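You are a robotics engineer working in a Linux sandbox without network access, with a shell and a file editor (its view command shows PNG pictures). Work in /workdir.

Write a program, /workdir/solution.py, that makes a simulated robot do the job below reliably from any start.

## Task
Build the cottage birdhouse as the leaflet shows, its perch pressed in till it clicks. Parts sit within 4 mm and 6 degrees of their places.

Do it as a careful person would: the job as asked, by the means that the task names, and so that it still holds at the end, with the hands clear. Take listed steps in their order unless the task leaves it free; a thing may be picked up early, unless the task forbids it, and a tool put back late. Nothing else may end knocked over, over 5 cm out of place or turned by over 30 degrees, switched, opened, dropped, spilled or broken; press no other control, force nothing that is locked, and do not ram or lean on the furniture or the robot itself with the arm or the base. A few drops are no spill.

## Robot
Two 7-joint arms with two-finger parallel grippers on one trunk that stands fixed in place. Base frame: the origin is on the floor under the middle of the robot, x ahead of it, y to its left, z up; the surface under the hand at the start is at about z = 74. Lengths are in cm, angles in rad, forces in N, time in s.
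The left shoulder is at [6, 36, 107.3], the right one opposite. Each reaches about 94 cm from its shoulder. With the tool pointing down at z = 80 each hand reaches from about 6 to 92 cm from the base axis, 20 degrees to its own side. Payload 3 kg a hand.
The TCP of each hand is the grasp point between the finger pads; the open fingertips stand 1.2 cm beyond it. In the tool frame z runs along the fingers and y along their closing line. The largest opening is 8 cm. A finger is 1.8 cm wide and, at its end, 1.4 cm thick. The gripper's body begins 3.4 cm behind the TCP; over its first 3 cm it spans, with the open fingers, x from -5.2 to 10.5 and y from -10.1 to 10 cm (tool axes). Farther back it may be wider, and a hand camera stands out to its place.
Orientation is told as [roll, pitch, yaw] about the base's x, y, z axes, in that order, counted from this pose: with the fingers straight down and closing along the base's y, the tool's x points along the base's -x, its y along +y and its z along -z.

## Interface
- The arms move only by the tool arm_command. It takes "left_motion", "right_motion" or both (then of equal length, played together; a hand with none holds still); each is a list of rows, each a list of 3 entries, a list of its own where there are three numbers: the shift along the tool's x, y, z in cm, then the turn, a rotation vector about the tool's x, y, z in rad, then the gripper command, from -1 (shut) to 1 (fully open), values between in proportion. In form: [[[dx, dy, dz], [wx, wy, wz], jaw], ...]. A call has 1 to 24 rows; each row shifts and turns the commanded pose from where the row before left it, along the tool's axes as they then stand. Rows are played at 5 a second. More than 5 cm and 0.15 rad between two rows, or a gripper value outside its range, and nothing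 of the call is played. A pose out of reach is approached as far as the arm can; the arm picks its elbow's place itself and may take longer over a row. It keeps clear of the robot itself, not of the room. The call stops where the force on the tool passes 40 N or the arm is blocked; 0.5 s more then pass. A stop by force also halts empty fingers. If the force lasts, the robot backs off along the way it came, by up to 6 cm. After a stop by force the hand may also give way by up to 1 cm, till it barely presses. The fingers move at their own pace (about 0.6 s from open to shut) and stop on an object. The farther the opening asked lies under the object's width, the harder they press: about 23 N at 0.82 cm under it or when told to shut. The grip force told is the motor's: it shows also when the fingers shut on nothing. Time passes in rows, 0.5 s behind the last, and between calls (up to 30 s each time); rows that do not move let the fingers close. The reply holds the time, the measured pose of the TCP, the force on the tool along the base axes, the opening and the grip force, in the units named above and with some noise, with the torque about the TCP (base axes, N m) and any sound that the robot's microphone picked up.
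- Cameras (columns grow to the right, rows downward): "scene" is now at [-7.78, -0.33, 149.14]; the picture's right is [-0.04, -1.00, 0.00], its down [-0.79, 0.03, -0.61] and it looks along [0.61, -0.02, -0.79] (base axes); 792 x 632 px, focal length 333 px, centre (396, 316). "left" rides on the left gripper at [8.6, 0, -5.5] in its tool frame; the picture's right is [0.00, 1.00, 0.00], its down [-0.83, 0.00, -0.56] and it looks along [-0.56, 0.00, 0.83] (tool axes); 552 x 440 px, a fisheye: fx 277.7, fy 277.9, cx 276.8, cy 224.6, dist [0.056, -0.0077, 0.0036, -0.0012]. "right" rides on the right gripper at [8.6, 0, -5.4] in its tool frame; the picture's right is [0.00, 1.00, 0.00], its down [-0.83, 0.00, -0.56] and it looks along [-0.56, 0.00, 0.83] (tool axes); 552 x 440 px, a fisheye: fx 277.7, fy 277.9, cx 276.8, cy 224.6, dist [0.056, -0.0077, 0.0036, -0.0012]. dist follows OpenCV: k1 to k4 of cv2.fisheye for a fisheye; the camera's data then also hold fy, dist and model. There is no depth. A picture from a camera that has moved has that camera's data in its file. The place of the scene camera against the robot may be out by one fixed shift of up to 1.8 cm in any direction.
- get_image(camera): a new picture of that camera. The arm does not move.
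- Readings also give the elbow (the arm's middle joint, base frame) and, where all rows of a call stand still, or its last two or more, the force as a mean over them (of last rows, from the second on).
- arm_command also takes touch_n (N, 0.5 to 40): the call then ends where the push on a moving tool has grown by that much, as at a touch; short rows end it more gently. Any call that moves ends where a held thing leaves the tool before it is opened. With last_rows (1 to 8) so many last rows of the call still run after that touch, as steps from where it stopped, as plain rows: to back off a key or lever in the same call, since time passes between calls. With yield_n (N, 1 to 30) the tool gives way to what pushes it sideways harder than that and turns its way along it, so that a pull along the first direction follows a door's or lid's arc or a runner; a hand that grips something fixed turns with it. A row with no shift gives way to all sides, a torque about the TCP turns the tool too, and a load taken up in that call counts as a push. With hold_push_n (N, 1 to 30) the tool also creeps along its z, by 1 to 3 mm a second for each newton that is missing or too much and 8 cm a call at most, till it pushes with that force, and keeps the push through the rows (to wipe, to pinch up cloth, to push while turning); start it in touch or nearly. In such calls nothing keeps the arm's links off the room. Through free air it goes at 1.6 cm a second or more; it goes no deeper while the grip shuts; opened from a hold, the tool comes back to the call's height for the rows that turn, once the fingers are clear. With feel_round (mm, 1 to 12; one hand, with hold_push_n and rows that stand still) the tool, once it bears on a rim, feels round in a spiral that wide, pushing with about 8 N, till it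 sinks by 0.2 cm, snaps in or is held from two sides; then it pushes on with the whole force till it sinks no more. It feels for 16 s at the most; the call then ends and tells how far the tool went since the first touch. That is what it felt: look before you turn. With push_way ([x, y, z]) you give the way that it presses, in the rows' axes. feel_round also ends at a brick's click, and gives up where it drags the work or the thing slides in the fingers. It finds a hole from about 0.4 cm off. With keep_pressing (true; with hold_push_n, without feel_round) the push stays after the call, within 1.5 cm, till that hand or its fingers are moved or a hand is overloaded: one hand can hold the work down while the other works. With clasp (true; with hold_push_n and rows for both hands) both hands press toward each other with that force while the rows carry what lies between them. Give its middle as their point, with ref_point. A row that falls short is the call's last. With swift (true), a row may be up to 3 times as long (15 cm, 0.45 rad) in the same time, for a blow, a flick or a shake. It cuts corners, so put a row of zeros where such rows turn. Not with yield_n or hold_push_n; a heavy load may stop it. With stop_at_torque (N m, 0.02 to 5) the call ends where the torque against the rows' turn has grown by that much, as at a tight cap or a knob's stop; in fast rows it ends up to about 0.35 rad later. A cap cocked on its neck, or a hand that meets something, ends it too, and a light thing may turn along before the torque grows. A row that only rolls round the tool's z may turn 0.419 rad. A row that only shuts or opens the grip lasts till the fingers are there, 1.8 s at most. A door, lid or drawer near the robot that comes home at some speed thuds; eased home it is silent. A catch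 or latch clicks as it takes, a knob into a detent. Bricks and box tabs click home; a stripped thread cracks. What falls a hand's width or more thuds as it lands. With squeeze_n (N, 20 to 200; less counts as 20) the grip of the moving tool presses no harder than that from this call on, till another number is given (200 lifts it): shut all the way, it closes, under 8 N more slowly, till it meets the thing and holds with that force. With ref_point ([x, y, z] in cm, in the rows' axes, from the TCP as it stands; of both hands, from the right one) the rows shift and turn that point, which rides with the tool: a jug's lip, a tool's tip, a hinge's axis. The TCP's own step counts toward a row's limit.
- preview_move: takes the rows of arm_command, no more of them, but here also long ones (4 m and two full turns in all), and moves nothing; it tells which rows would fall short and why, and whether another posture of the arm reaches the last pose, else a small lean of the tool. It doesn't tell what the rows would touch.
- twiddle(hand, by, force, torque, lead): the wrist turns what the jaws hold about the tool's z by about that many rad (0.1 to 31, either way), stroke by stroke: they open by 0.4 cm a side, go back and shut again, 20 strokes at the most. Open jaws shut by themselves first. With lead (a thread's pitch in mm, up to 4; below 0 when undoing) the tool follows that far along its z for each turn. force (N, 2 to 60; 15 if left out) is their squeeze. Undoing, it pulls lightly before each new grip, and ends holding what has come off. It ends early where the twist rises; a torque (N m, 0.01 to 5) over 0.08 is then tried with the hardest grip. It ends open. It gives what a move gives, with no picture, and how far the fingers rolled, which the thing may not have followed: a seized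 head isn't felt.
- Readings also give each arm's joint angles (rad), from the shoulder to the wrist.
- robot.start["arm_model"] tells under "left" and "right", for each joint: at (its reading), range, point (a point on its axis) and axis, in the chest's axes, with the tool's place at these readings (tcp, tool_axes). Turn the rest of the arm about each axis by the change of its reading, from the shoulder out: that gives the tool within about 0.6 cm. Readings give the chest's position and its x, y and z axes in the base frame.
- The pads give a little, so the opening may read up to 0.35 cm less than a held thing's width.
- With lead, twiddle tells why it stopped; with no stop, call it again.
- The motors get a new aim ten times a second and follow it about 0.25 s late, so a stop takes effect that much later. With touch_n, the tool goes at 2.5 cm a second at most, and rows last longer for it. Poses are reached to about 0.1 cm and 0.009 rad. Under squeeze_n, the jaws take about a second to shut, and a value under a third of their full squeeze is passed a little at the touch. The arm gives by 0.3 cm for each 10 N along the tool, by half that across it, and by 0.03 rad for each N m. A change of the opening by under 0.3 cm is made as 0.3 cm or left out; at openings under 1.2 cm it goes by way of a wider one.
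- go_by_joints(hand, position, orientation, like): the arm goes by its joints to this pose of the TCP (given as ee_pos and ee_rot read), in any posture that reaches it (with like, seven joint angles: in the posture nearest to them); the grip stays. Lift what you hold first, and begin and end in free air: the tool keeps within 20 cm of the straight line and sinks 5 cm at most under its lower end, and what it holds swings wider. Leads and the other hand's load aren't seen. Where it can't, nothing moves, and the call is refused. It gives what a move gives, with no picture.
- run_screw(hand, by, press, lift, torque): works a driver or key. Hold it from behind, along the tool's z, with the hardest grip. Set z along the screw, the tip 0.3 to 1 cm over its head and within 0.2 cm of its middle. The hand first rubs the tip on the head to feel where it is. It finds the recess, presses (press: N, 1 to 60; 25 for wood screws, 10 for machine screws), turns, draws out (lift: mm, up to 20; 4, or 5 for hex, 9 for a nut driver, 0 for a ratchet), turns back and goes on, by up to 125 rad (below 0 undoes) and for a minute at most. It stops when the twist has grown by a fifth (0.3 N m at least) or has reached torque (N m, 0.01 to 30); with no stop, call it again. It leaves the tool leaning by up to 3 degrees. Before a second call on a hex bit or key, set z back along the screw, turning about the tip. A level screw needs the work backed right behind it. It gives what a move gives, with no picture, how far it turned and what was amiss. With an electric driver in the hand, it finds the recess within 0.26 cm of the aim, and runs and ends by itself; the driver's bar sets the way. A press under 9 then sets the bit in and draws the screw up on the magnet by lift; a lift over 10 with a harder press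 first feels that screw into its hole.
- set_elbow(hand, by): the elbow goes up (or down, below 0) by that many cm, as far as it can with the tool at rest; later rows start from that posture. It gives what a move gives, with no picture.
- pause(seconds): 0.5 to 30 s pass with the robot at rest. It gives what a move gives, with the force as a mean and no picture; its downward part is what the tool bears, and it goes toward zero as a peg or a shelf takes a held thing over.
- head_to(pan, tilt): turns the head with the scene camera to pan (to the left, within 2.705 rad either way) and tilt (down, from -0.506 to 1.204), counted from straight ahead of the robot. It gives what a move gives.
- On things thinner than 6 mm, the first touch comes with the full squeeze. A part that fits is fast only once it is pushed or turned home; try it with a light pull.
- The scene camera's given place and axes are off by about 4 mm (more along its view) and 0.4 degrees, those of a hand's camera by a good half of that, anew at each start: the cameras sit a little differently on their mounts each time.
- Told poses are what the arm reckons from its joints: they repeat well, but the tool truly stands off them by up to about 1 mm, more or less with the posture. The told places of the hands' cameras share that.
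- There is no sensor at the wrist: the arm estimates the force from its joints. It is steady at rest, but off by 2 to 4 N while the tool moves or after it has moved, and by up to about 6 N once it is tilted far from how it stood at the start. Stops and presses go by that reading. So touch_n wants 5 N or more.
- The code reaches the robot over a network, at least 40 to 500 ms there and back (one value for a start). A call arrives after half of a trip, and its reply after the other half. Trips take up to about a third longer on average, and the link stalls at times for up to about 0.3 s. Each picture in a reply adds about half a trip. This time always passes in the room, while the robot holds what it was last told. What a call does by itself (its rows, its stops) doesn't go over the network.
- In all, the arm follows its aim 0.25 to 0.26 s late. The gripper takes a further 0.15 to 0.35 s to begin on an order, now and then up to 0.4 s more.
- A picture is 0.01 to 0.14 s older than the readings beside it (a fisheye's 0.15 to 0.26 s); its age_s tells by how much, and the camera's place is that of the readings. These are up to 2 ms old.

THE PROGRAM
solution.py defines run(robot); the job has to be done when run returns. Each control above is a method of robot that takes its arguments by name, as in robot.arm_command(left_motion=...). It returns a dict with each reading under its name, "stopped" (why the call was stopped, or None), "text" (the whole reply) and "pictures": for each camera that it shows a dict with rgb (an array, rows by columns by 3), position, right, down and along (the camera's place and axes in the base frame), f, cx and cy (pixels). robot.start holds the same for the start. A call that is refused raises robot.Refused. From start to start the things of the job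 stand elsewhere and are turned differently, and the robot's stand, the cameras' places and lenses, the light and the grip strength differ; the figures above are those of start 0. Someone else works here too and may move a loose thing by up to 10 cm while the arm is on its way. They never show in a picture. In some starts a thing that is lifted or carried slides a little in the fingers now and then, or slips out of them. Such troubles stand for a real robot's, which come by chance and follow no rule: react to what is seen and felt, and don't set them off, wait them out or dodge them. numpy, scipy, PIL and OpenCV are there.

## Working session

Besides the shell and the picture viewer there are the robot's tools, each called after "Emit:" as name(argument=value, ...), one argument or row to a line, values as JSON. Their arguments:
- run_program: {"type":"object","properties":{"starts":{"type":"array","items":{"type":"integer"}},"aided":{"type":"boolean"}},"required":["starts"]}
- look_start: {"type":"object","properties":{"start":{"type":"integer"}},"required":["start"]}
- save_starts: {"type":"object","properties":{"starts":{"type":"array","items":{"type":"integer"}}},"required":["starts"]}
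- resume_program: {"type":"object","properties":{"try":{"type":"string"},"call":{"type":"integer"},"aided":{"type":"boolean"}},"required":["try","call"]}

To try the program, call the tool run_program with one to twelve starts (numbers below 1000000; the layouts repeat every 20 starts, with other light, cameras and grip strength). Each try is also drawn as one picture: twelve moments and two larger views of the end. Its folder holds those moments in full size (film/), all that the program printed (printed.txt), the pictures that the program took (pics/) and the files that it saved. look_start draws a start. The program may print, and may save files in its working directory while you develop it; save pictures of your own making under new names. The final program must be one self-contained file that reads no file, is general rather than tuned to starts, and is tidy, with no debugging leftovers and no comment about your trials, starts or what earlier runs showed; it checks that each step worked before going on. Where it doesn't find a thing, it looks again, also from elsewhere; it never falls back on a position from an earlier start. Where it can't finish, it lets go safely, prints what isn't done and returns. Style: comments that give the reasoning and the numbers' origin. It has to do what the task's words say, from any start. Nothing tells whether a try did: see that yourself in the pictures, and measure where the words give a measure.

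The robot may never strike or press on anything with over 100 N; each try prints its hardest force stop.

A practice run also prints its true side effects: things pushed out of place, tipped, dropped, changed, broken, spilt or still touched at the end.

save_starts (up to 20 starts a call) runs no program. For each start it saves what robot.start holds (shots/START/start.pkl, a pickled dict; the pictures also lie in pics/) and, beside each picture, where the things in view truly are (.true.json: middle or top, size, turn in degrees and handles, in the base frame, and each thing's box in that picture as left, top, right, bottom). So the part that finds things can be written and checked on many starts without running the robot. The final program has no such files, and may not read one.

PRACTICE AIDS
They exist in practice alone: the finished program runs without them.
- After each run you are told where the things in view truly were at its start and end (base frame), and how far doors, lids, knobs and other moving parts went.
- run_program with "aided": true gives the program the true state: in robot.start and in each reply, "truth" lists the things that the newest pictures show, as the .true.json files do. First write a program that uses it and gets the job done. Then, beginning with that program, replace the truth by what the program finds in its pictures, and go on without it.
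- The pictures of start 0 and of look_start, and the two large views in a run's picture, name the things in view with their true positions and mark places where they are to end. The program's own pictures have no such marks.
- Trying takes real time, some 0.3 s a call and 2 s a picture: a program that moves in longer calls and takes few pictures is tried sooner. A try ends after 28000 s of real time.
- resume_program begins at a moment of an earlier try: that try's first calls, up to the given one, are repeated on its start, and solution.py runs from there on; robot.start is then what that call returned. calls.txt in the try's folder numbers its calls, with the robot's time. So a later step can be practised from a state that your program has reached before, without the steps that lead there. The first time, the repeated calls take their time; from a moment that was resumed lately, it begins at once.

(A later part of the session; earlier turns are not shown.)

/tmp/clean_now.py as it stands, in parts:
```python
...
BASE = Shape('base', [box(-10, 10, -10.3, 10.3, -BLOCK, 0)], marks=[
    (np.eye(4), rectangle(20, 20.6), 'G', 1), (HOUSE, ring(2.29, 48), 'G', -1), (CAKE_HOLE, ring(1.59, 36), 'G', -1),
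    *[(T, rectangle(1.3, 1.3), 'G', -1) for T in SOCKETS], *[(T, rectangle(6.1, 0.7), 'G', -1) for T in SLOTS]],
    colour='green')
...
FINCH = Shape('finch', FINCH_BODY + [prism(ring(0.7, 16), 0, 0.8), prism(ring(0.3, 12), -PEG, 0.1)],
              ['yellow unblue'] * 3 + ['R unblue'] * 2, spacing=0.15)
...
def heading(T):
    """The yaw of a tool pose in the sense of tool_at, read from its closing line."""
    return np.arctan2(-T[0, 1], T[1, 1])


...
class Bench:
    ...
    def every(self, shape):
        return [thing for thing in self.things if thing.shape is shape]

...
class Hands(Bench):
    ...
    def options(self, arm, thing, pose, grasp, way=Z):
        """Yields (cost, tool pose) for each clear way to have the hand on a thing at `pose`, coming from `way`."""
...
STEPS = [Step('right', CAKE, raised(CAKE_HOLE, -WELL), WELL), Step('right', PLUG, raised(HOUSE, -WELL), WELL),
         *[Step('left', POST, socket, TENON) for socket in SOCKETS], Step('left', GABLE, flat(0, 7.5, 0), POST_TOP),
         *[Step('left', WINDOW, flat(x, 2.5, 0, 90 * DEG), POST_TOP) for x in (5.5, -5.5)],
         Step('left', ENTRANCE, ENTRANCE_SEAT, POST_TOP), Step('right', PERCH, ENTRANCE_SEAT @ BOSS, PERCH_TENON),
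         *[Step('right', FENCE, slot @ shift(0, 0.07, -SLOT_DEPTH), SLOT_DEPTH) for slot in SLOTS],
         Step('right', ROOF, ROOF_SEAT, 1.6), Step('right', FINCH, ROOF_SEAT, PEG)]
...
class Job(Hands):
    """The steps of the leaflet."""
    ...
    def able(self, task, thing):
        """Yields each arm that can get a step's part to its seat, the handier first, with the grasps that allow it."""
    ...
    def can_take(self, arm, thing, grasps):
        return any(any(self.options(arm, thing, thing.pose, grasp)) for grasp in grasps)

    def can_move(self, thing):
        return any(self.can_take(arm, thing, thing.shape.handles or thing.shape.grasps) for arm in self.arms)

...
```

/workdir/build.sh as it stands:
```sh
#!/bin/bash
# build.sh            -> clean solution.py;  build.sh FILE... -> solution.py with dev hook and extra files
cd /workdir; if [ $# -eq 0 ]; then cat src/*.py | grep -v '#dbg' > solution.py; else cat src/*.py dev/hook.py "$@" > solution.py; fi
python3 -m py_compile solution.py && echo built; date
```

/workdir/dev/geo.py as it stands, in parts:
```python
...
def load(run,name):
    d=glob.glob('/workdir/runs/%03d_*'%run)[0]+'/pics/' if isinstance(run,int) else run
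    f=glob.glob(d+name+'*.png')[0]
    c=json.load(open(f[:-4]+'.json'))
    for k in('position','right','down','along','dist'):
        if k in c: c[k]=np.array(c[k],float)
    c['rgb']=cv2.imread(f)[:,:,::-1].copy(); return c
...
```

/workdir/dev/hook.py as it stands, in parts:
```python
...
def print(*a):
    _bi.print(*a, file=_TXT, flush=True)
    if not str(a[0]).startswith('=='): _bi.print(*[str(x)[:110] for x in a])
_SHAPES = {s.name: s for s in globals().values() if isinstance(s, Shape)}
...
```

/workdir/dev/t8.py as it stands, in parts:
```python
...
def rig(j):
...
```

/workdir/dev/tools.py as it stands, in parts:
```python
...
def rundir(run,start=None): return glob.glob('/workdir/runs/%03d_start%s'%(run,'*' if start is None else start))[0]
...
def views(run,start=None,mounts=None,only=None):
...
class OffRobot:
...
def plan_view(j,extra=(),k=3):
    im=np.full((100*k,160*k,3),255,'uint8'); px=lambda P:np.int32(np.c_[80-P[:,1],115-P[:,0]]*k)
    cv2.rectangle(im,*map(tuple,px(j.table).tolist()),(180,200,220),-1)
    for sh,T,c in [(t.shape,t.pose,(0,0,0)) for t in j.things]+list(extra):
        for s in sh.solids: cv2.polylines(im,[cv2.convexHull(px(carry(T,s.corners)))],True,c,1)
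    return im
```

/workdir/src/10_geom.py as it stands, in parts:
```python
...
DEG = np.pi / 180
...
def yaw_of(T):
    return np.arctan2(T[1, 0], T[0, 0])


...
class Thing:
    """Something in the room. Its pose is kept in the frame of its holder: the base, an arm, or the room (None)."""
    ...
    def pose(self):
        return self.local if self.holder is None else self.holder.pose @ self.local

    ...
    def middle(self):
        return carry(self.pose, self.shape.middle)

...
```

```bash
cd /workdir; cat src/60_bench.py
```

```text
# ----------------------------------------------------------------------------------------- knowing where things are

# How far a thing may be from where it is thought to be: a shift and a turn along the axes of what carries it.
LYING = (0.3, 0.3, 0.03, 0.002, 0.002, 0.03)           # on the table, it can only slide and turn
HELD = (0.05, 0.03, 0.03, 0.008, 0.005, 0.008)         # between the pads, it sits much as it was gripped,
SLID = (0.08, 0.03, 0.15, 0.008, 0.005, 0.008)         # unless it has slid along them
TURNED = (0.3, 0.03, 0.3, 0.008, 0.04, 0.008)          # or has turned about their closing line
PITCHED = (0.15, 0.15, 0.15, 0.06, 0.02, 0.06)         # or, if it is round, about another axis
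SEATED = (0.05, 0.05, 0.03, 0.003, 0.003, 0.04)        # in its seat, it has only the joint's play
RACKED = (0.06, 0.04, 0.02, 0.025, 0.005, 0.008)       # the racks' slots let a part lean
TUMBLED = (0.4, 0.4, 0.4, 0.1, 0.1, 0.1)               # after a fall, it may lean any way
KNOWN = (1e-4,) * 6
# The perch's press slides the house to its rear by up to 2 cm. A fit finds its way from about 1 cm off.
SLIPS = [shift(x, y) for y in (0, 0.8, 1.6, 2.4, -0.8, -1.6) for x in (0, 1, -1)]


class Bench:
    """The two arms, and what is known of the things on the table."""

    def __init__(self, robot):
        self.robot, self.things = robot, []
        self.left, self.right = self.arms = Arm(robot, 'left'), Arm(robot, 'right')
        self.base = self.table = None
        self.head_shift = np.zeros(3)        # correction of the scene camera's told place

    def every(self, shape):
        return [thing for thing in self.things if thing.shape is shape]

    def partner(self, arm):
        return self.left if arm is self.right else self.right

    def nearest(self, y, arms=()):
        """These arms, or both, with the one first that is handier at that y. The right one has a little more to do."""
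        return sorted(arms or self.arms, key=lambda arm: -arm.sign * (y - 10))

    def riders(self, holder):
        return [thing for thing in self.things if thing.holder is holder]

    def overview(self):
        view = View(self.robot.get_image(camera='scene')['pictures']['scene'])
        view.pose = shift(*self.head_shift) @ view.pose
        view.screens = [(shape, arm.pose) for arm in self.arms for shape in (HAND, fingers(arm.opening))]
        return view

    def lookouts(self):
        """Sets of views of the table: first from the side, then with each hand farther in and out."""
        self.park_both()
        yield [self.overview(), self.left.look(), self.right.look()]
        for arm, x, y in ((self.right, 48, -12), (self.right, 66, -30), (self.left, 52, 15), (self.right, 44, -55)):
            if not arm.load:
                self.park_both()
                self.travel(arm, tool_at((x, y, 107), 0, 25 * DEG))
                view = arm.look()
                self.park(arm)
                yield [view]

    def survey(self):
        """Finds everything on the table: roughly at first, and again when the base's true place is known."""
        self.things, self.base = [], None
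        self.take_stock()
        self.calibrate(self.nearest(self.base.middle[1])[0])
        self.things = [self.base]
        self.take_stock()

    def take_stock(self):
        """Finds what is not known yet. Large things go first, so that their colours can't pass for small ones."""
        missing = [shape for shape in (BASE, ROOF, WALL_RACK, POST_RACK, FENCE_RACK, LEAFLET, CAKE, FINCH, PLUG, PERCH)
                   if not self.every(shape)]
        for views in self.lookouts():
            if len(views) > 1:
                self.set_head_right(*views)
            for shape in list(missing):
                pose = find(shape, self.searches(views, self.things))
                if pose is not None:
                    missing.remove(shape)
                    thing = Thing(shape, pose)
                    self.things += [thing] + [Thing(part, T, thing) for part, T in shape.stock]
            if not set(missing) - {LEAFLET}:
                self.base = self.every(BASE)[0]
                return
        raise Trouble('not found: ' + ', '.join(shape.name for shape in missing))

    def set_head_right(self, scene, *hands):
        """The scene camera may be 2 cm off its told place. The base, as the hands have seen it, shows by how much."""
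        self.table = Search(scene).table()
        pose = self.base.pose if self.base else find(BASE, self.searches(hands, ()))
        if pose is not None:
            x, support = align([(scene, BASE, scene.screens)], lambda x: [inv(shift(*x) @ scene.pose) @ pose], [1, 1, 1],
                               (10, 8, 5, 3, 2))
            if support[0] > 0.6:
                self.head_shift, scene.pose = self.head_shift + x, shift(*x) @ scene.pose
                self.table = Search(scene).table()

    def watch(self):
        """Looks whether someone else has moved a loose thing, which might then be in the hands' way."""
        racks = [thing for thing in self.things if thing.shape.stock]
        search, = self.searches([self.overview()], racks)
        for thing in self.things:
            if not (thing.holder or thing.sought or thing in racks or thing.shape is LEAFLET):
                if search.vacated(thing.shape, thing.pose):
                    raise Lost(thing, 'has been moved')

    def measure(self, views, spreads, reaches=(6, 4, 2, 2)):
        """Fits things to views; `spreads` maps each to how far off it may be. What rides on a thing goes with it.
        Returns for each the share of its edges that the two best views bear out, and its new pose in its holder."""
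        things = list(spreads)
        frames = [np.eye(4) if thing.holder in self.arms else
                  shift(*carry(thing.local, (0, 0, 0) if thing.holder else thing.shape.middle)) for thing in things]

        def local(thing, x):
            if thing not in spreads:
                return thing.local
            k = things.index(thing)
            return frames[k] @ step(x[6 * k:6 * k + 6]) @ inv(frames[k]) @ thing.local

        def pose(thing, x, view):
            if thing.holder in self.arms:
                return (view.tool if thing.holder is view.arm else thing.holder.pose) @ local(thing, x)
            return local(thing, x) if thing.holder is None else pose(thing.holder, x, view) @ local(thing, x)

        def screens(thing, view):
            eye, still = view.pose[:3, 3], np.zeros(6 * len(things))
            far = np.linalg.norm(thing.middle - eye) + thing.shape.radius
            hand = list(view.screens)
            if view.arm and thing.holder is view.arm:              # its ends show between the pads, so they get no margin
                hand[0] = fingers(round(view.arm.opening + 0.4, 1)), view.tool
            return hand + [(other.shape, pose(other, still, view)) for other in self.things
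                           if other is not thing and np.linalg.norm(other.middle - eye) - other.shape.radius < far]

        pairs = list(itertools.product(things, views))
        x, support = align([(view, thing.shape, screens(thing, view)) for thing, view in pairs],
                           lambda x: [inv(view.pose) @ pose(thing, x, view) for thing, view in pairs],
                           np.concatenate(list(spreads.values())), reaches)
        support = np.sort(support.reshape(len(things), -1))[:, -2:].mean(axis=1)
        len(things) > 1 and dbg('fit', getattr(views[0], 'n', ''), *[f'| {t.name} {s:.2f} ' + ' '.join('%.2f' % v for v in x[6 * k:6 * k + 3]) + ' r ' + ' '.join('%d' % (1e3 * v) for v in x[6 * k + 3:6 * k + 6]) for k, (t, s) in enumerate(zip(things, support)) if spreads[t] is not KNOWN and (k < 2 or len(things) < 5 or s < .6)])  #dbg
        return {thing: (support[k], local(thing, x)) for k, thing in enumerate(things)}

    def follow_base(self, view, riders=()):
        """Notes if the base has slid, with these parts on it. Its slots then pass for its front edge, and bear out up to
        0.7 of the edges. So a middling fit is begun again round about, and yields to a good and clearly better one."""
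        start, tries = levelled(BASE, self.base.local), []
        for self.base.local in (start @ slip for slip in SLIPS):
            fits = self.measure([view], {self.base: LYING, **dict.fromkeys(riders, KNOWN)}, (14, 9, 5, 3, 2))
            support, pose = fits[self.base]
            if not tries or support > 0.7:
                tries.append((np.mean([fit[0] for fit in fits.values()]) + 0.12 * (not tries), pose))
            if support > 0.9:
                break
        self.base.local = levelled(BASE, max(tries, key=lambda t: t[0])[1])
        np.argmax([t[0] for t in tries]) and dbg('base slid', np.round([t[0] for t in tries], 2), (inv(start) @ self.base.local)[:2, 3])  #dbg

    def searches(self, views, known, anywhere=False):
        """The views, ready for a search by colours that leaves out what the `known` things hide."""
        for view in views:
            view.search = view.search or Search(view, self.table)
            view.search.reopen([(thing.shape, thing.pose) for thing in known], anywhere)
        return [view.search for view in views]

    def lookalikes(self, thing):
        """The other things whose colours could pass for this one's."""
        def tints(shape):
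            own = shape.patches[:1] if shape.stock else shape.patches
            return {'wood' if colour in ('cork', 'rack') else colour for colour, _ in own}
        return [other for other in self.things
                if other is not thing and (other.shape is LEAFLET or tints(other.shape) & tints(thing.shape))]

    def identify(self, thing, views):
        """Seeks a thing however it lies. Returns the support of its edges, the agreement of its colours, and its pose."""
        searches, fits = self.searches(views, self.lookalikes(thing)), [(0, 0, 0, None)]
        before = thing.local, thing.holder
        # It may as well have dropped back to where it came from, or to where it was going.
        for guess in find_fallen(thing.shape, searches) + [T for T in (thing.origin, thing.goal) if T is not None]:
            for T in [np.eye(4)] + thing.shape.mistakes:
                thing.put(guess @ T)
                pose = levelled(thing.shape, self.measure(views, {thing: TUMBLED}, (8, 5, 3, 2))[thing][1])
                thing.put(pose)
                support, pose = self.measure(views, {thing: LYING}, (3, 2))[thing]
                colours = agreement(thing.shape, searches, pose, np.eye(4))
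                fits.append((support + colours + 0.1 * (not leans(thing.shape, pose)), support, colours, pose))
        thing.local, thing.holder = before
        _DBG['fits'] = fits  #dbg
        return max(fits, key=lambda fit: fit[0])[1:]

    def locate(self, view, thing, bar=0.6):
        """Measures a thing together with what it stands in, or what stands in it: first as one, then each part for
        itself. Returns those of them that the picture shows; for that, the thing's edges and colours must reach `bar`."""
        whole = thing.holder or thing
        riders, before = self.riders(whole), whole.local
        turns = [np.eye(4)] + whole.shape.mistakes * (whole is not self.base)   # of the base, too little is seen for that
        starts = [levelled(whole.shape, before @ T) for T in turns]
        if whole is self.base and riders:
            self.follow_base(view)
            if apart(whole.local, before)[0] > 0.3:
                starts.append(whole.local)
        else:                                                      # a silhouette leads from farther off than the edges do
            middle = shift(*carry(starts[0], whole.shape.middle))
            _, place, rest = climb(whole.shape, self.searches([view], self.lookalikes(whole), True), middle,
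                                   inv(middle) @ starts[0], (0, 1, 5))
            if apart(place, middle)[0] < 2.6:                      # at half a rack's pitch, a part passes for the next
                starts += [levelled(whole.shape, place @ rest @ T) for T in turns]

        def colours(thing):
            return agreement(thing.shape, self.searches([view], self.lookalikes(thing), True), thing.pose, np.eye(4))

        for rider in riders:
            rider.local = rider.seat
        tries = []
        for whole.local in starts:
            fits = self.measure([view], {whole: LYING, **dict.fromkeys(riders, KNOWN)}, (12, 8, 5, 3, 2))
            whole.local = fits[whole][1]
            tries.append((np.mean([support for support, _ in fits.values()]) + 2 * colours(whole), fits))
        fits = max(tries, key=lambda t: t[0])[1]
        whole.local = fits[whole][1]
        if riders:
            play = SEATED if whole is self.base else RACKED
            fits = self.measure([view], {whole: LYING, **dict.fromkeys(riders, play)}, (10, 6, 3, 2, 2))
            whole.local = fits[whole][1]
        if whole.shape.stock and thing is not whole:               # a slot's play lets it lean farther than one fit reaches
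            for lean in (0.035, -0.035, 0.07, -0.07):
                thing.local = thing.seat @ turn(X, lean)
                fits[thing] = max(fits[thing], self.measure([view], {thing: RACKED})[thing], key=lambda fit: fit[0])
        thing.local = fits[thing][1]
        # A part that is there shows at least 0.7 of its edges; its empty seat may show 0.4 of them, but not its colour.
        shown = {other: fits[other][0] > 0.5 for other in fits}
        shown[thing] = fits[thing][0] + min(0.4 * colours(thing), 0.3) > bar
        dbg('locate', getattr(view, 'n', ''), thing.name, round(fits[thing][0], 2), round(colours(thing), 2), np.round([t[0] for t in tries], 2), shown[thing])  #dbg
        for rider in riders:
            rider.local = fits[rider][1] if shown[rider] else rider.seat
        if not any(shown.values()):
            whole.local = before
        elif whole.shape.turns is ANY_TURN:                        # the turn of a round thing can't be seen
            whole.local = whole.local @ turn(Z, -yaw_of(inv(before) @ whole.local))
        return [other for other in fits if shown[other]]

    def relocate(self, arm, thing):
        """Measures a thing; if it isn't where it was, it is sought. Tells whether it was found at the first look.
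        A fit that has caught on the wrong edges reaches up to 0.8, so a thing that isn't plain to see is sought once."""
        whole = thing.holder or thing
        doubtful = whole is not self.base or not self.riders(whole)
        seen = self.locate(arm.look(), thing, 0.88 if doubtful and not whole.sought else 0.6)
        if thing not in seen:
            self.seek(thing if seen and (whole.sought or not doubtful) else whole)
        else:
            whole.sought = False
        return thing in seen

    def circle(self, arm, point, stations):
        """Views of a point from those of the stations, given as (yaw, lean, distance), that the hand can get to."""
        views = []
        for yaw, lean, distance in stations:
            for extra in (0, 5, 10):
                T = arm.eye_on(point, distance + extra, -arm.sign * yaw * DEG, lean * DEG)
                if arm.posture(T) is not None and min(self.room(arm, T), self.arm_room(arm, arm.posture(T))) > 2.5:
                    self.travel(arm, T)
                    views.append(arm.look())
                    break
        return views

    def close_views(self, thing):
        """Views of where a thing is thought to be, from far enough to clear it however it stands."""
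        views, point = [], np.r_[thing.middle[:2], TABLE + 2]
        for arm in sorted(self.arms, key=lambda arm: -arm.sign * (point[1] - 5)):
            if len(views) < 2 and not arm.load:
                self.park(self.partner(arm))
                if not arm.calibrated and thing is not self.base:
                    self.calibrate(arm)
                views += self.circle(arm, point, ((0, 25, 30), (-55, 0, 30), (55, 0, 30), (130, 10, 30)))
        return views

    def seek(self, thing):
        """Finds a thing that has fallen or been moved: round where it was last, or else anywhere on the table. It takes
        two views that bear it out; of all but the largest things, close ones."""
        near = np.inf if thing.shape in (BASE, ROOF) else 42
        thing.put(flat(*thing.pose[:2, 3], 0, yaw_of(thing.pose)) @ thing.shape.rests[0])
        thing.lost = True
        for views in itertools.chain([self.close_views(thing)], self.lookouts()):
            for again in (True, False):
                support, colours, pose = self.identify(thing, views) if views else (0, 0, None)
                dbg('seek', thing.name, [getattr(v, 'n', '') for v in views], round(support, 2), round(colours, 2), None if pose is None else (carry(pose, thing.shape.middle).round(1), pose[2, :3].round(2), levelled(thing.shape, pose) is not pose))  #dbg
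                if colours < 0.3:
                    break
                thing.put(pose)
                if support > 0.5 and sum(np.linalg.norm(view.pose[:3, 3] - thing.middle) < near for view in views) > 1:
                    thing.lost, thing.sought = False, True
                    return
                views = self.close_views(thing) if again else []
        raise Lost(thing, 'is not to be found')

    def calibrate(self, arm):
        """Finds the true place of a hand's camera from views of the base that it takes from all sides. If the base is
        out of its reach as yet, the told place has to do for the time being."""
        views = self.circle(arm, self.base.pose[:3, 3].copy(), ((0, 10, 36), (0, 25, 22), (60, 15, 22), (120, 15, 22),
                                                                (170, 0, 28), (-60, 15, 22), (-90, -10, 28), (0, 0, 23)))
        if len(views) > 2:
            if not self.locate(views[0], self.base):
                raise Lost(self.base)
            pose = levelled(BASE, self.base.pose)
            others = [(thing.shape, thing.pose) for thing in self.things if thing is not self.base]
            x, support = align([(view, BASE, view.screens + others) for view in views],
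                               lambda x: [inv(view.pose @ step(x[6:])) @ pose @ step(x[:6]) for view in views],
                               (0.5, 0.5, 0.1, 0.002, 0.002, 0.03) + (0.3,) * 3 + (0.006,) * 3, (12, 8, 5, 3, 2, 2))
            dbg('calib', arm.side, x.round(3), support.round(2))  #dbg
            if np.median(support) < 0.6:
                raise Lost(self.base, f'does not agree with the views of the {arm.side} camera')
            self.base.local, arm.mount, arm.calibrated = pose @ step(x[:6]), arm.mount @ step(x[6:]), True
        self.park(arm)

    # ----------------------------------------------------------------------------------------------- moving about

    def obstacles(self, arm, spared=()):
        return [(t.shape, t.pose) for t in self.things if t not in spared and arm not in (t.holder, t.carrier)] + [
            (HAND, self.partner(arm).aim)]

    def headroom(self, points):
        """How far points are from the table's top and from the porch's wall, which is 18 to 20 cm to its right."""
        return np.minimum(points[:, 2] - TABLE, points[:, 1] - (-70 if self.table is None else self.table[0, 1] - 16))

    def room(self, arm, tool, opening=None, spared=(), limit=3.0):
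        """The least gap between the hand at `tool`, with what it holds, and all but the `spared` things."""
        bodies = [(HAND, tool), (fingers(arm.opening if opening is None else opening), tool)]
        if arm.load:
            bodies += [(t.shape, tool @ inv(arm.pose) @ t.pose) for t in [arm.load] + self.riders(arm.load)]
        return min(self.headroom(carry(tool, HAND.corners)).min(),
                   *(gap(*body, *other, limit) for other in self.obstacles(arm, spared) for body in bodies))

    def arm_room(self, arm, joints):
        """The same for wrist and forearm at these joint angles."""
        balls, radii, other, limit = arm.chain.balls(joints), Chain.BALLS[:, 2], self.partner(arm), 3.0
        post = np.hypot(*(balls - other.chain.shoulder).T[:2])     # the robot stops 22 cm short of the other arm's root
        gaps = [(cdist(carry(pose, shape.skin), balls) - radii).min() for shape, pose in self.obstacles(arm)
                if (cdist([carry(pose, shape.middle)], balls) - radii).min() < shape.radius + limit]
        return min(limit, (self.headroom(balls) - radii).min(), post.min() - 22, *gaps,
                   (cdist(other.chain.balls(other.joints), balls) - radii - radii[:, None]).min())

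    def way(self, arm, joints, start, goal, opening=None):
        """The lowest arch that clears everything by 2 cm, or a higher one if that spares the joints; else None."""
        best = None
        # Between a high and a low pose the way slopes, down to 8 cm over the low one. The arm reaches farther there.
        low, high = sorted([start[2, 3], goal[2, 3]])
        for height in np.arange(min(high, low + 8), 124, 2.0):
            arch = arm.arch(joints, start, goal, height)
            if arch and (best is None or arch.strain < best.strain - 0.6) and self.room(arm, arch.path[0], opening) > 2 \
                    and all(self.room(arm, T, opening) > 2 and self.arm_room(arm, q) > 1.5 for T, q in arch.crossing):
                best = arch
                if best.strain < 2:
                    break
        return best

    def follow(self, arm, arch, goal, opening=None):
        arm.go(arch.path[0], slack=1.5)
        if opening is not None:
            arm.set_jaws(opening)
        for T in arch.path[1:]:
            arm.go(T, slack=1.5)
        arm.go(goal, touch_n=12)             # something may have been put under the hand since it last looked
        dbg('joints', (arm.joints - arch.joints).round(2), round(arch.strain, 2)) if np.abs(arm.joints - arch.joints).max() > .25 else 0  #dbg

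    def travel(self, arm, goal, opening=None):
        """Goes up, across and down to `goal`; if need be by way of the lookout, where it can change its posture."""
        arch = self.way(arm, arm.joints, arm.aim, goal, opening)
        if (arch is None or arch.strain > 3.6) and not (arm.load and arm.load is self.base):
            ways = [self.way(arm, q, arm.lookout, goal, opening) for q in arm.homes]
            strains = [way.strain if way else np.inf for way in ways]
            if min(strains) < (arch.strain - 1 if arch else np.inf):
                dbg('detour', arch and arch.strain, strains)  #dbg
                self.park(arm, int(np.argmin(strains)))
                arch = self.way(arm, arm.joints, arm.aim, goal, opening)
        if arch is None:
            raise Trouble(f'there is no clear way for the {arm.side} hand')
        self.follow(arm, arch, goal, opening)

    def park(self, arm, home=0):
        """Takes a hand to its lookout. Turning to and fro lets the elbow wander, so that is set right there, too."""
        if max(apart(arm.aim, arm.lookout)) > 0.2:
            arch = self.way(arm, arm.joints, arm.aim, arm.lookout)
            try:
                if arch:
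                    self.follow(arm, arch, arm.lookout)
            except Lost:
                raise
            except Trouble:
                arch = None
            if arch is None:                 # no straight way leads out of this posture, but one by the joints does
                arm.glide(arm.lifted(arm.aim, 112), 2.0, touch_n=10)
        if max(apart(arm.aim, arm.lookout)) > 0.2 or np.abs(arm.joints - arm.homes[home]).max() > 0.2:
            arm.go_home(home)

    def park_both(self):
        for arm in self.arms:
            self.park(arm)
```

```bash
cd /workdir; cat dev/hook.py dev/mk.py; cat dev/t8.py; cat dev/dry.sh
```

```text
# ---- development hook: records every view, saves the state after each step, resumes
import pickle as _pk, base64 as _b64, traceback as _tb, time as _time
_LOG = []; _CALLS = []
import builtins as _bi
_TXT = open('log.txt', 'w')
def dbg(*a): _bi.print('   .', *a, file=_TXT, flush=True)
def print(*a):
    _bi.print(*a, file=_TXT, flush=True)
    if not str(a[0]).startswith('=='): _bi.print(*[str(x)[:110] for x in a])
_SHAPES = {s.name: s for s in globals().values() if isinstance(s, Shape)}
_JOB = []
def _state(job):
    ix = lambda h: None if h is None else h.side if isinstance(h, Arm) else job.things.index(h)
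    extra = {k: v for k, v in job.__dict__.items() if k not in ('robot', 'things', 'left', 'right', 'arms', 'base', 'taken') and not callable(v)}
    return dict(things=[(t.name, t.local.copy(), ix(t.holder)) for t in job.things], extra=extra, seats=[t.seat for t in job.things],
                arms=[dict(aim=a.aim.copy(), jaw=a.jaw, calibrated=a.calibrated, width=a.width, mount=a.mount, load=ix(a.load)) for a in job.arms])
def _restore(job, st):
    job.things = [Thing(_SHAPES[n], T) for n, T, _ in st['things']]
    ob = lambda h: None if h is None else getattr(job, h) if isinstance(h, str) else job.things[h]
    for t, (_, _, h) in zip(job.things, st['things']): t.holder = ob(h)
    for t, T in zip(job.things, st.get('seats', ())): t.seat = T
    for a, d in zip(job.arms, st['arms']): a.__dict__.update(d, load=ob(d['load']))
    job.__dict__.update(st['extra']); job.base = (job.every(BASE) or [None])[0]
class _Robot:
    def __init__(s, r): s.r, s.n, s.start, s.last = r, 0, r.start, r.start
    def __getattr__(s, k):
        if k == 'Refused': return s.r.Refused
        def f(**a):
            s.n += 1; s.last = getattr(s.r, k)(**a)
            if k == 'get_image': s.image = s.last
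            else: _CALLS.append((s.n, k, a, {q: x for q, x in s.last.items() if q not in ('pictures', 'truth') and (q != 'text' or k != 'arm_command' or len(x) < 3000)}))
            t = s.last.get('text', '')
            if s.last.get('stopped') or 'sound' in t.lower() or 'heard' in t.lower():
                dbg('call', s.n, k, 'stopped:', s.last.get('stopped'), '|', [l[:150] for l in t.split('\n') if ('sound' in l.lower() or 'heard' in l.lower()) and 'truth' not in l])
            return s.last
        return f
_look0 = Arm.look
def _look(self):
    v = _look0(self); r = self.robot.image
    v.n = len(_LOG); v.truth = r.get('truth')
    _LOG.append(dict(side=self.side, pic={k: x for k, x in r['pictures'][self.side].items() if k != 'rgb'}, opening=self.opening, mount=self.mount,
                     aim=self.aim, pose=self.pose, call=self.robot.n, truth=v.truth, state=_state(_JOB[0]) if _JOB else None))
    return v
Arm.look = _look
def _save(): _pk.dump(_LOG, open('views.pkl', 'wb')); _pk.dump(_CALLS, open('calls.pkl', 'wb'))
np.set_printoptions(precision=3, suppress=True, linewidth=160)
_FROM, _TO, _STATE, _CALL0 = None, None, None, 0
def _dev_run(robot):
    robot = _Robot(robot)
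    robot.n = _CALL0
    job = Job(robot); _JOB.append(job); states = {}
    if _STATE: _restore(job, _pk.loads(_b64.b64decode(_STATE)))
    steps = job.steps(); names = [n for n, _ in steps]
    ix = lambda k: [i for i, n in enumerate(names) if k in n][0]; lo = ix(_FROM) if _FROM else 0; hi = ix(_TO) + 1 if _TO else len(names)
    def wrap_step(name, action):
        def f():
            print('==', name, 'call', robot.n, 'clock', job.left.reply['clock'], job.right.reply['clock'], 'cpu', round(_time.process_time()))
            if name not in states and robot.n:
                job.left.reply = job.right.reply = robot.pause(seconds=0.5)
                states[name] = dict(call=robot.n, state=_state(job)); _pk.dump(states, open('states.pkl', 'wb'))
            action()
        return name, f
    try:
        steps = [wrap_step(*s) for s in steps[lo:hi]]
        if hi < len(names): steps.append(wrap_step(names[hi], lambda: None))
        if hasattr(job, 'work'): job.work(steps)
        else:
            for _, f in steps: f()
    except Exception:
        _bi.print(_tb.format_exc()[-900:])
    finally: _save()
def run(robot): _dev_run(robot)
# mk.py [-f STEP RUNDIR] [-t STEP] [extra files]: dev build; with -f prints the call to resume from
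import sys,pickle,base64,subprocess,glob
a=sys.argv[1:]; out=''
if '-f' in a:
    k=a.index('-f'); step,run=a[k+1:k+3]; del a[k:k+3]
    d=glob.glob('/workdir/runs/%s*'%run)[0]; s=[v for k,v in pickle.load(open(d+'/states.pkl','rb')).items() if step in k][0]
    out+=f'_FROM={step!r}; _CALL0={s["call"]}; _STATE={base64.b64encode(pickle.dumps(s["state"]))!r}\n'
    print('resume',d.split('/')[-1],'call',s['call'],[l for l in open(d+'/calls.txt') if l.startswith('%d '%s['call'])])
if '-t' in a:
    k=a.index('-t'); out+=f'_TO={a[k+1]!r}\n'; del a[k:k+2]
open('/workdir/dev/_cfg.py','w').write(out)
subprocess.run(['/workdir/build.sh','dev/_cfg.py',*a])
# offline dry run of planning and travel on the true layouts
exec(open('/workdir/dev/tools.py').read())
import io,contextlib
def dbg(*a):
    if a[0]=='detour': print('detour',end=' ')
OffRobot.Refused=KeyError
def invented(k):
    """a layout made of the table-relative places of the real ones, each thing from another"""
    rng=np.random.default_rng(k); js=invented.js=getattr(invented,'js',None) or [offline(i) for i in range(20)]
    j=offline(int(rng.integers(20))); tops=[t for t in j.things if t.holder is None]
    while True:
        done=[]
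        for t in sorted(tops,key=lambda t:(t.shape is not LEAFLET,-t.shape.radius)):
            for _ in range(200 if t.shape is not LEAFLET else 0):
                o=js[rng.integers(20)]; T=shift(*(j.table[0]-o.table[0]))@o.every(t.shape)[0].pose
                free=t.shape in (BASE,ROOF,FINCH)
                t.local=about(carry(T,t.shape.middle),flat(*rng.normal(0,2,2),0,rng.uniform(-3.2,3.2) if free else rng.normal(0,.1)))@T
                if within(carry(t.pose,t.shape.corners)[:,:2],j.table,1.5) and all(gap(t.shape,t.pose,u.shape,u.pose,3)>=2.5 for u in done): break
            else:
                if t.shape is not LEAFLET: break
            done.append(t)
        else: return j
def fine(path):
    n=1+int(max(np.divide(extent(*path),(2,.1)))); return [blend(*path,k/n) for k in range(1,n+1)]
def rig(j):
    for a in j.arms:
        def go(T,speed=4,slack=.5,a=a,**k):
            tr=a.chain.follow(a.joints,fine([a.aim,T]))
            if tr is None: raise Trouble('kinematics')
            a.aim=T; a.reply[a.side+'_joint angles']=tr[-1]; a.reply[a.side+'_ee_pos']=T[:3,3]; a.reply[a.side+'_ee_rot']=Rotation.from_matrix(T[:3,:3]@DOWN[:3,:3]).as_euler('xyz')
            j.least=min(j.least,min(a.chain.slack(q) for q in tr))
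        def grip(o,a=a): a.reply[a.side+'_grip_width']=o or j.w
        def home(k,a=a,go=go):
            if apart(a.aim,a.lookout)[0]>1: print('jump',end=' ')
            a.aim=a.lookout; a.reply[a.side+'_joint angles']=a.homes[k]; go(a.lookout,a=a)
        a.go=a.glide=a.settle=go; a.grip=grip; a.go_home=home; a.calibrated=True; go(a.lookout)
        a.feel=lambda way,l,s,f,go=go,a=a:(go(shift(*(way*(l-.05)))@a.aim),0)[1]
        a.feel_round=lambda *s,a=a:setattr(a,'clicks',a.clicks+1)
    plan=j.plan
    def p(*a,**k):
        r=plan(*a,**k)
        if r: j.w=r.grasp.width; j.g=r
        return r
    j.plan=p
    def reloc(arm,t):
        if t.shape is FINCH and t.holder is None and abs(t.pose[2,1])<.5 and t.origin is not None: t.local=flat(*t.pose[:2,3],0,1.)@FINCH.rests[0]
        return True
    j.watch=lambda:None; j.relocate=reloc; j.sight=lambda *a,**k:None; j.line_up=lambda *a,**k:None; j.enter_boss=lambda arm,wall,out:arm.go(wall.pose@BOSS@inv(arm.load.local))
    def in_seat(arm,thing,seat): thing.holder,thing.local,thing.seat,thing.lost=j.base,seat,seat,False; j.used=arm.side; return True
    j.check_seat=in_seat
    cs=j.choose_site
    def c():
        t=time.time(); s,b=cs(); print('site',s[:2,3].round(),round(yaw_of(s)/DEG),[x.name[-5:] for x in b],'%.0fs'%(time.time()-t),end=' '); return s,b
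    j.choose_site=c
def dry(k,j=None):
    j=j or (offline(k) if k<20 else invented(k)); j.least=9; rig(j); print(k,end=': ')
    for (name,act),task in zip(j.steps()[1:],[None]+STEPS+[None]):
        j.least=9
        with contextlib.redirect_stdout(io.StringIO()) as out: ok=j.attempt(name,act,4)
        print(out.getvalue().replace('\n',';')[:130],end='')
        if not ok: print('FAIL',name,DBG.get('why'),end=''); break
        if task and j.used!=task.side: print(f'[{name}: {j.used}]',end=' ')
        if j.least<.03: print(f'({name} slack {j.least:.2f})',end=' ')
    print(flush=True); return j
if __name__=='__main__':
    for k in map(int,sys.argv[1:]): dry(k)
cd /workdir; A=${1:-0}; python3 dev/t8.py $(seq $A $((A+9))) > /tmp/a.txt 2>&1 & python3 dev/t8.py $(seq $((A+10)) $((A+19))) > /tmp/b.txt 2>&1; wait; cat /tmp/a.txt /tmp/b.txt | sed 's/picket //g; s/corner //g; s/there is //g; s/ wall//g; s/site //' | cut -c1-220
```

View /workdir/runs/045_start382/film.png

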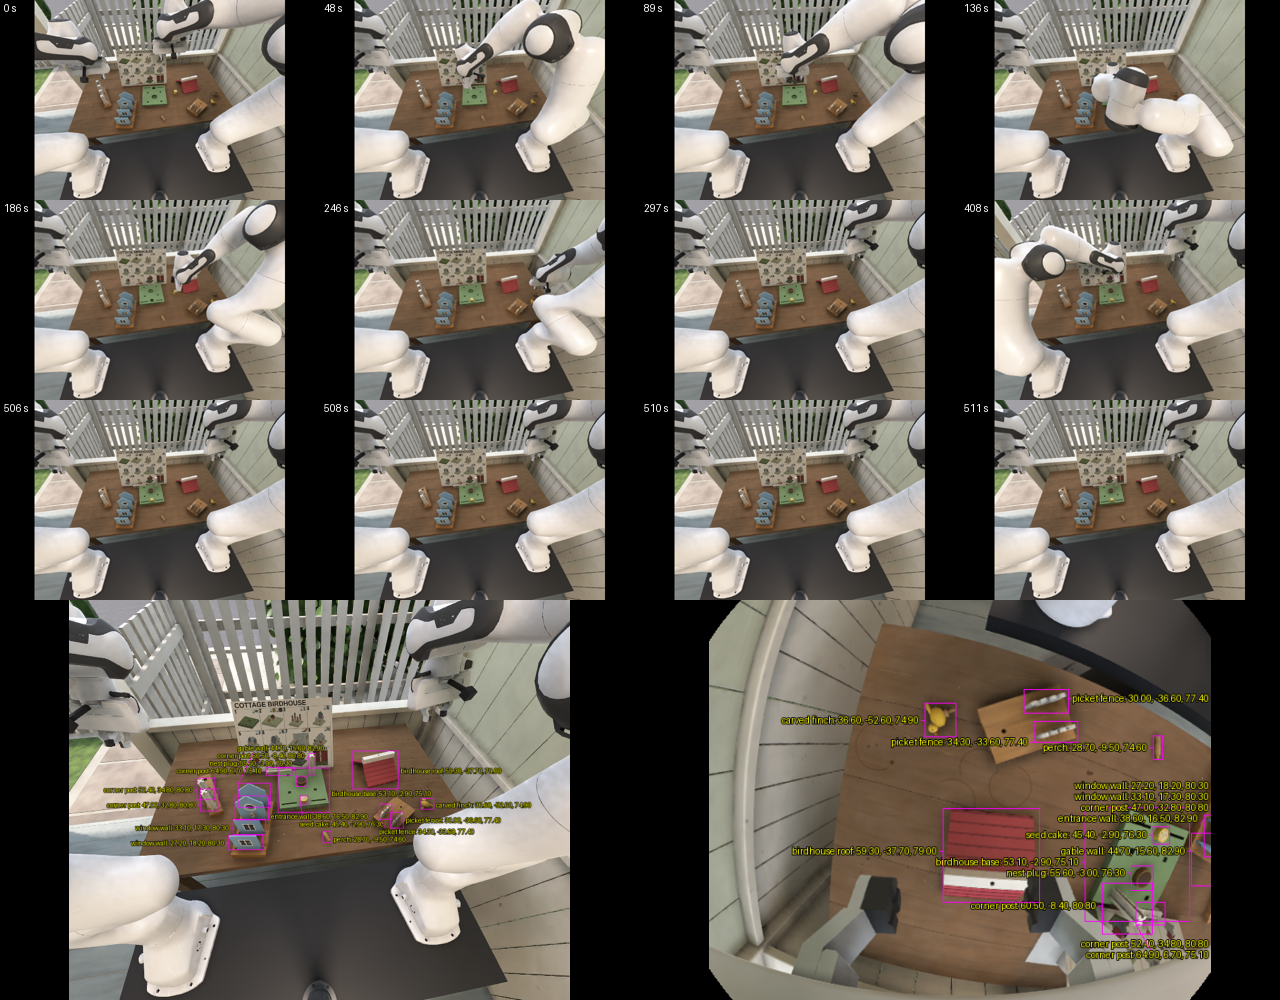

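```bash
cd /workdir; cat > dev/t20.py <<'EOF'
exec(open('/workdir/dev/t8.py').read().split("if __name__")[0])
def state_job(run,start,n=-1,step=None):
    d=rundir(run,start)
    st=pickle.load(open(d+'/views.pkl','rb'))[n]['state'] if step is None else [v for k,v in pickle.load(open(d+'/states.pkl','rb')).items() if step in k][0]['state']
    j=Job(OffRobot(start))
    for a in j.arms: a.aim=a.lookout; a.reply=dict(a.reply); a.reply[a.side+'_joint angles']=a.homes[0]
    j.things=[Thing(_SHAPES[n],T) for n,T,_ in st['things']]
    ob=lambda h: None if h is None else getattr(j,h) if isinstance(h,str) else j.things[h]
    for t,(_,_,h) in zip(j.things,st['things']): t.holder=ob(h)
    for t,T in zip(j.things,st['seats']): t.seat=T
    j.__dict__.update(st['extra']); j.base=j.every(BASE)[0]; j.least=9
    return j
EOF
cat > /tmp/a1.py <<'EOF'
exec(open('/workdir/dev/t20.py').read())
j=state_job(45,382,-1); rig(j)
for t in j.things: print(t.name,t.middle.round(1),round(yaw_of(t.pose)/DEG),t.holder and t.holder.name, t.pose[2,:3].round(2))
print(j.table)
j2=state_job(45,372,step='finch'); rig(j2)
for t in j2.things: print(t.name,t.middle.round(1),round(yaw_of(t.pose)/DEG),t.holder and t.holder.name, t.pose[2,:3].round(2))
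f=j2.every(FINCH)[0]
print([ (a.side,len(g)) for a,g in j2.able(STEPS[-1],f)], j2.can_move(f), [j2.can_take(a,f,FINCH.grasps) for a in j2.arms])
for a in j2.arms:
    print(a.side,[ (round(c,1),round(heading(T)/DEG)) for g in FINCH.handles for c,T in j2.options(a,f,f.pose,g)])
cv2.imwrite('/workdir/view/a.png',np.vstack([plan_view(j,k=5),plan_view(j2,k=5)]))
EOF
python3 /tmp/a1.py; cat src/10_geom.py | sed -n 1,330p | grep -n "^def \|^class \|    def " 
```

```text
base [53.1 -3.  75.1] -90 None [-0. -0.  1.]
roof [ 59.2 -37.6  79. ] 9 None [0. 0. 1.]
rack of the walls [36.3 17.  75.1] -99 None [0. 0. 1.]
window wall [27.4 18.4 80.3] -99 rack of the walls [0. 0. 1.]
window wall [33.3 17.5 80.3] -99 rack of the walls [0. 0. 1.]
entrance wall [38.8 16.6 82.9] -99 rack of the walls [0. 0. 1.]
gable wall [45.2 15.6 82.9] -99 rack of the walls [0. 0. 1.]
rack of the posts [55.2 35.8 75.1] 111 None [-0. -0.  1.]
corner post [60.6 -8.5 80.9] 0 base [-0. -0.  1.]
corner post [60.   7.8 79.9] 17 None [0. 0. 1.]
corner post [52.5 34.8 80.8] 111 rack of the posts [-0.    0.01  1.  ]
corner post [47.  32.7 80.8] 111 rack of the posts [-0.    0.01  1.  ]
rack of the fences [ 33.9 -37.9  75.1] -55 None [0. 0. 1.]
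picket fence [ 29.9 -36.7  77.4] -55 rack of the fences [0. 0. 1.]
picket fence [ 34.2 -33.8  77.4] -55 rack of the fences [0. 0. 1.]
leaflet [73.2  1.4 87.5] -93 None [0. 0. 1.]
seed cake [45.3 -3.1 76.3] -120 base [-0. -0.  1.]
finch [ 36.5 -52.7  74.9] 39 None [0. 1. 0.]
nest plug [55.5 -3.1 76.3] 120 base [ 0. -0.  1.]
perch [28.9 -9.5 74.6] -71 None [0. 0. 1.]
[[ 22. -67.]
 [ 94.  59.]]
base [53.4  3.  75.1] -90 None [ 0. -0.  1.]
roof [56.  3. 90.] 90 base [-0.  0.  1.]
rack of the walls [58.5 30.2 75.1] -83 None [0. 0. 1.]
window wall [55.9 -2.5 81.7] -180 base [0. 0. 1.]
window wall [55.9  8.5 81.7] -180 base [0. 0. 1.]
entrance wall [50.5  3.  84.3] -90 base [ 0. -0.  1.]
gable wall [60.9  3.  84.3] -90 base [ 0. -0.  1.]
rack of the posts [58.  46.4 75.1] 80 None [-0. -0.  1.]
corner post [60.9 -2.5 80.9] 90 base [-0.  0.  1.]
corner post [60.9  8.5 80.9] 0 base [-0. -0.  1.]
corner post [50.9 -2.5 80.9] 0 base [-0. -0.  1.]
corner post [50.9  8.5 80.9] 0 base [-0. -0.  1.]
rack of the fences [ 53.  -30.7  75. ] -78 None [-0. -0.  1.]
picket fence [45.1 -3.1 77.7] -90 base [ 0. -0.  1.]
picket fence [45.   8.9 77.7] 90 base [-0.  0.  1.]
leaflet [82.5 15.5 87.5] -103 None [0. 0. 1.]
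seed cake [45.7  2.9 76.3] 60 base [-0.  0.  1.]
finch [ 56.3 -12.3  74.9] -119 None [0. 1. 0.]
nest plug [55.9  3.  76.3] 120 base [-0.  0.  1.]
perch [48.2  3.  82.2] -89 base [ 0. -0.  1.]
[('right', 3), ('left', 3)] False [False, False]
left []
right []
21:def dbg(*a): print('   .', *a)  #dbg
28:class Trouble(Exception):
32:class Lost(Trouble):
35:    def __init__(self, thing, how='is not where it should be'):
40:class OutOfReach(Trouble):
46:def shift(x=0.0, y=0.0, z=0.0):
52:def turn(axis, angle=1.0):
58:def step(d):
65:def rotvec(T):
69:def inv(T):
76:def carry(T, points):
80:def unit(v):
84:def flat(x, y, z, yaw=0.0):
89:def frame(origin, axes):
96:def yaw_of(T):
100:def wrap(angle, period=2 * np.pi):
104:def apart(A, B):
109:def within(points, bounds, margin):
113:def about(point, T):
118:def raised(T, height):
122:def upright(T, like):
132:def tool_at(point, yaw, lean=0.0):
140:def box(x0, x1, y0, y1, z0, z1):
144:def ring(radius, n=32):
149:def rectangle(w, h):
153:def prism(outline, z0, z1):
157:def plate(outline, y0, y1):
162:def ellipsoid(middle, radii):
167:def along(a, b, spacing):
174:class Solid:
177:    def __init__(self, corners):
183:    def distance(self, points):
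187:    def hides(self, eye, points, grow):
197:    def edges(self):
207:class Shape:
215:    def __init__(self, name, solids, tones=None, marks=(), colour=None, turns=(np.eye(4),), extras=(), spacing=0.25):
248:    def resting(self, T):
252:    def skin(self):
263:    def distance(self, points, limit):
269:    def hides(self, eye, points, grow):
273:def gap(shape, pose, other, other_pose, limit):
281:def levelled(shape, pose):
290:def leans(shape, pose):
298:class Thing:
301:    def __init__(self, shape, local, holder=None):
308:    def pose(self):
312:    def middle(self):
316:    def carrier(self):
320:    def put(self, pose, holder=None):
```

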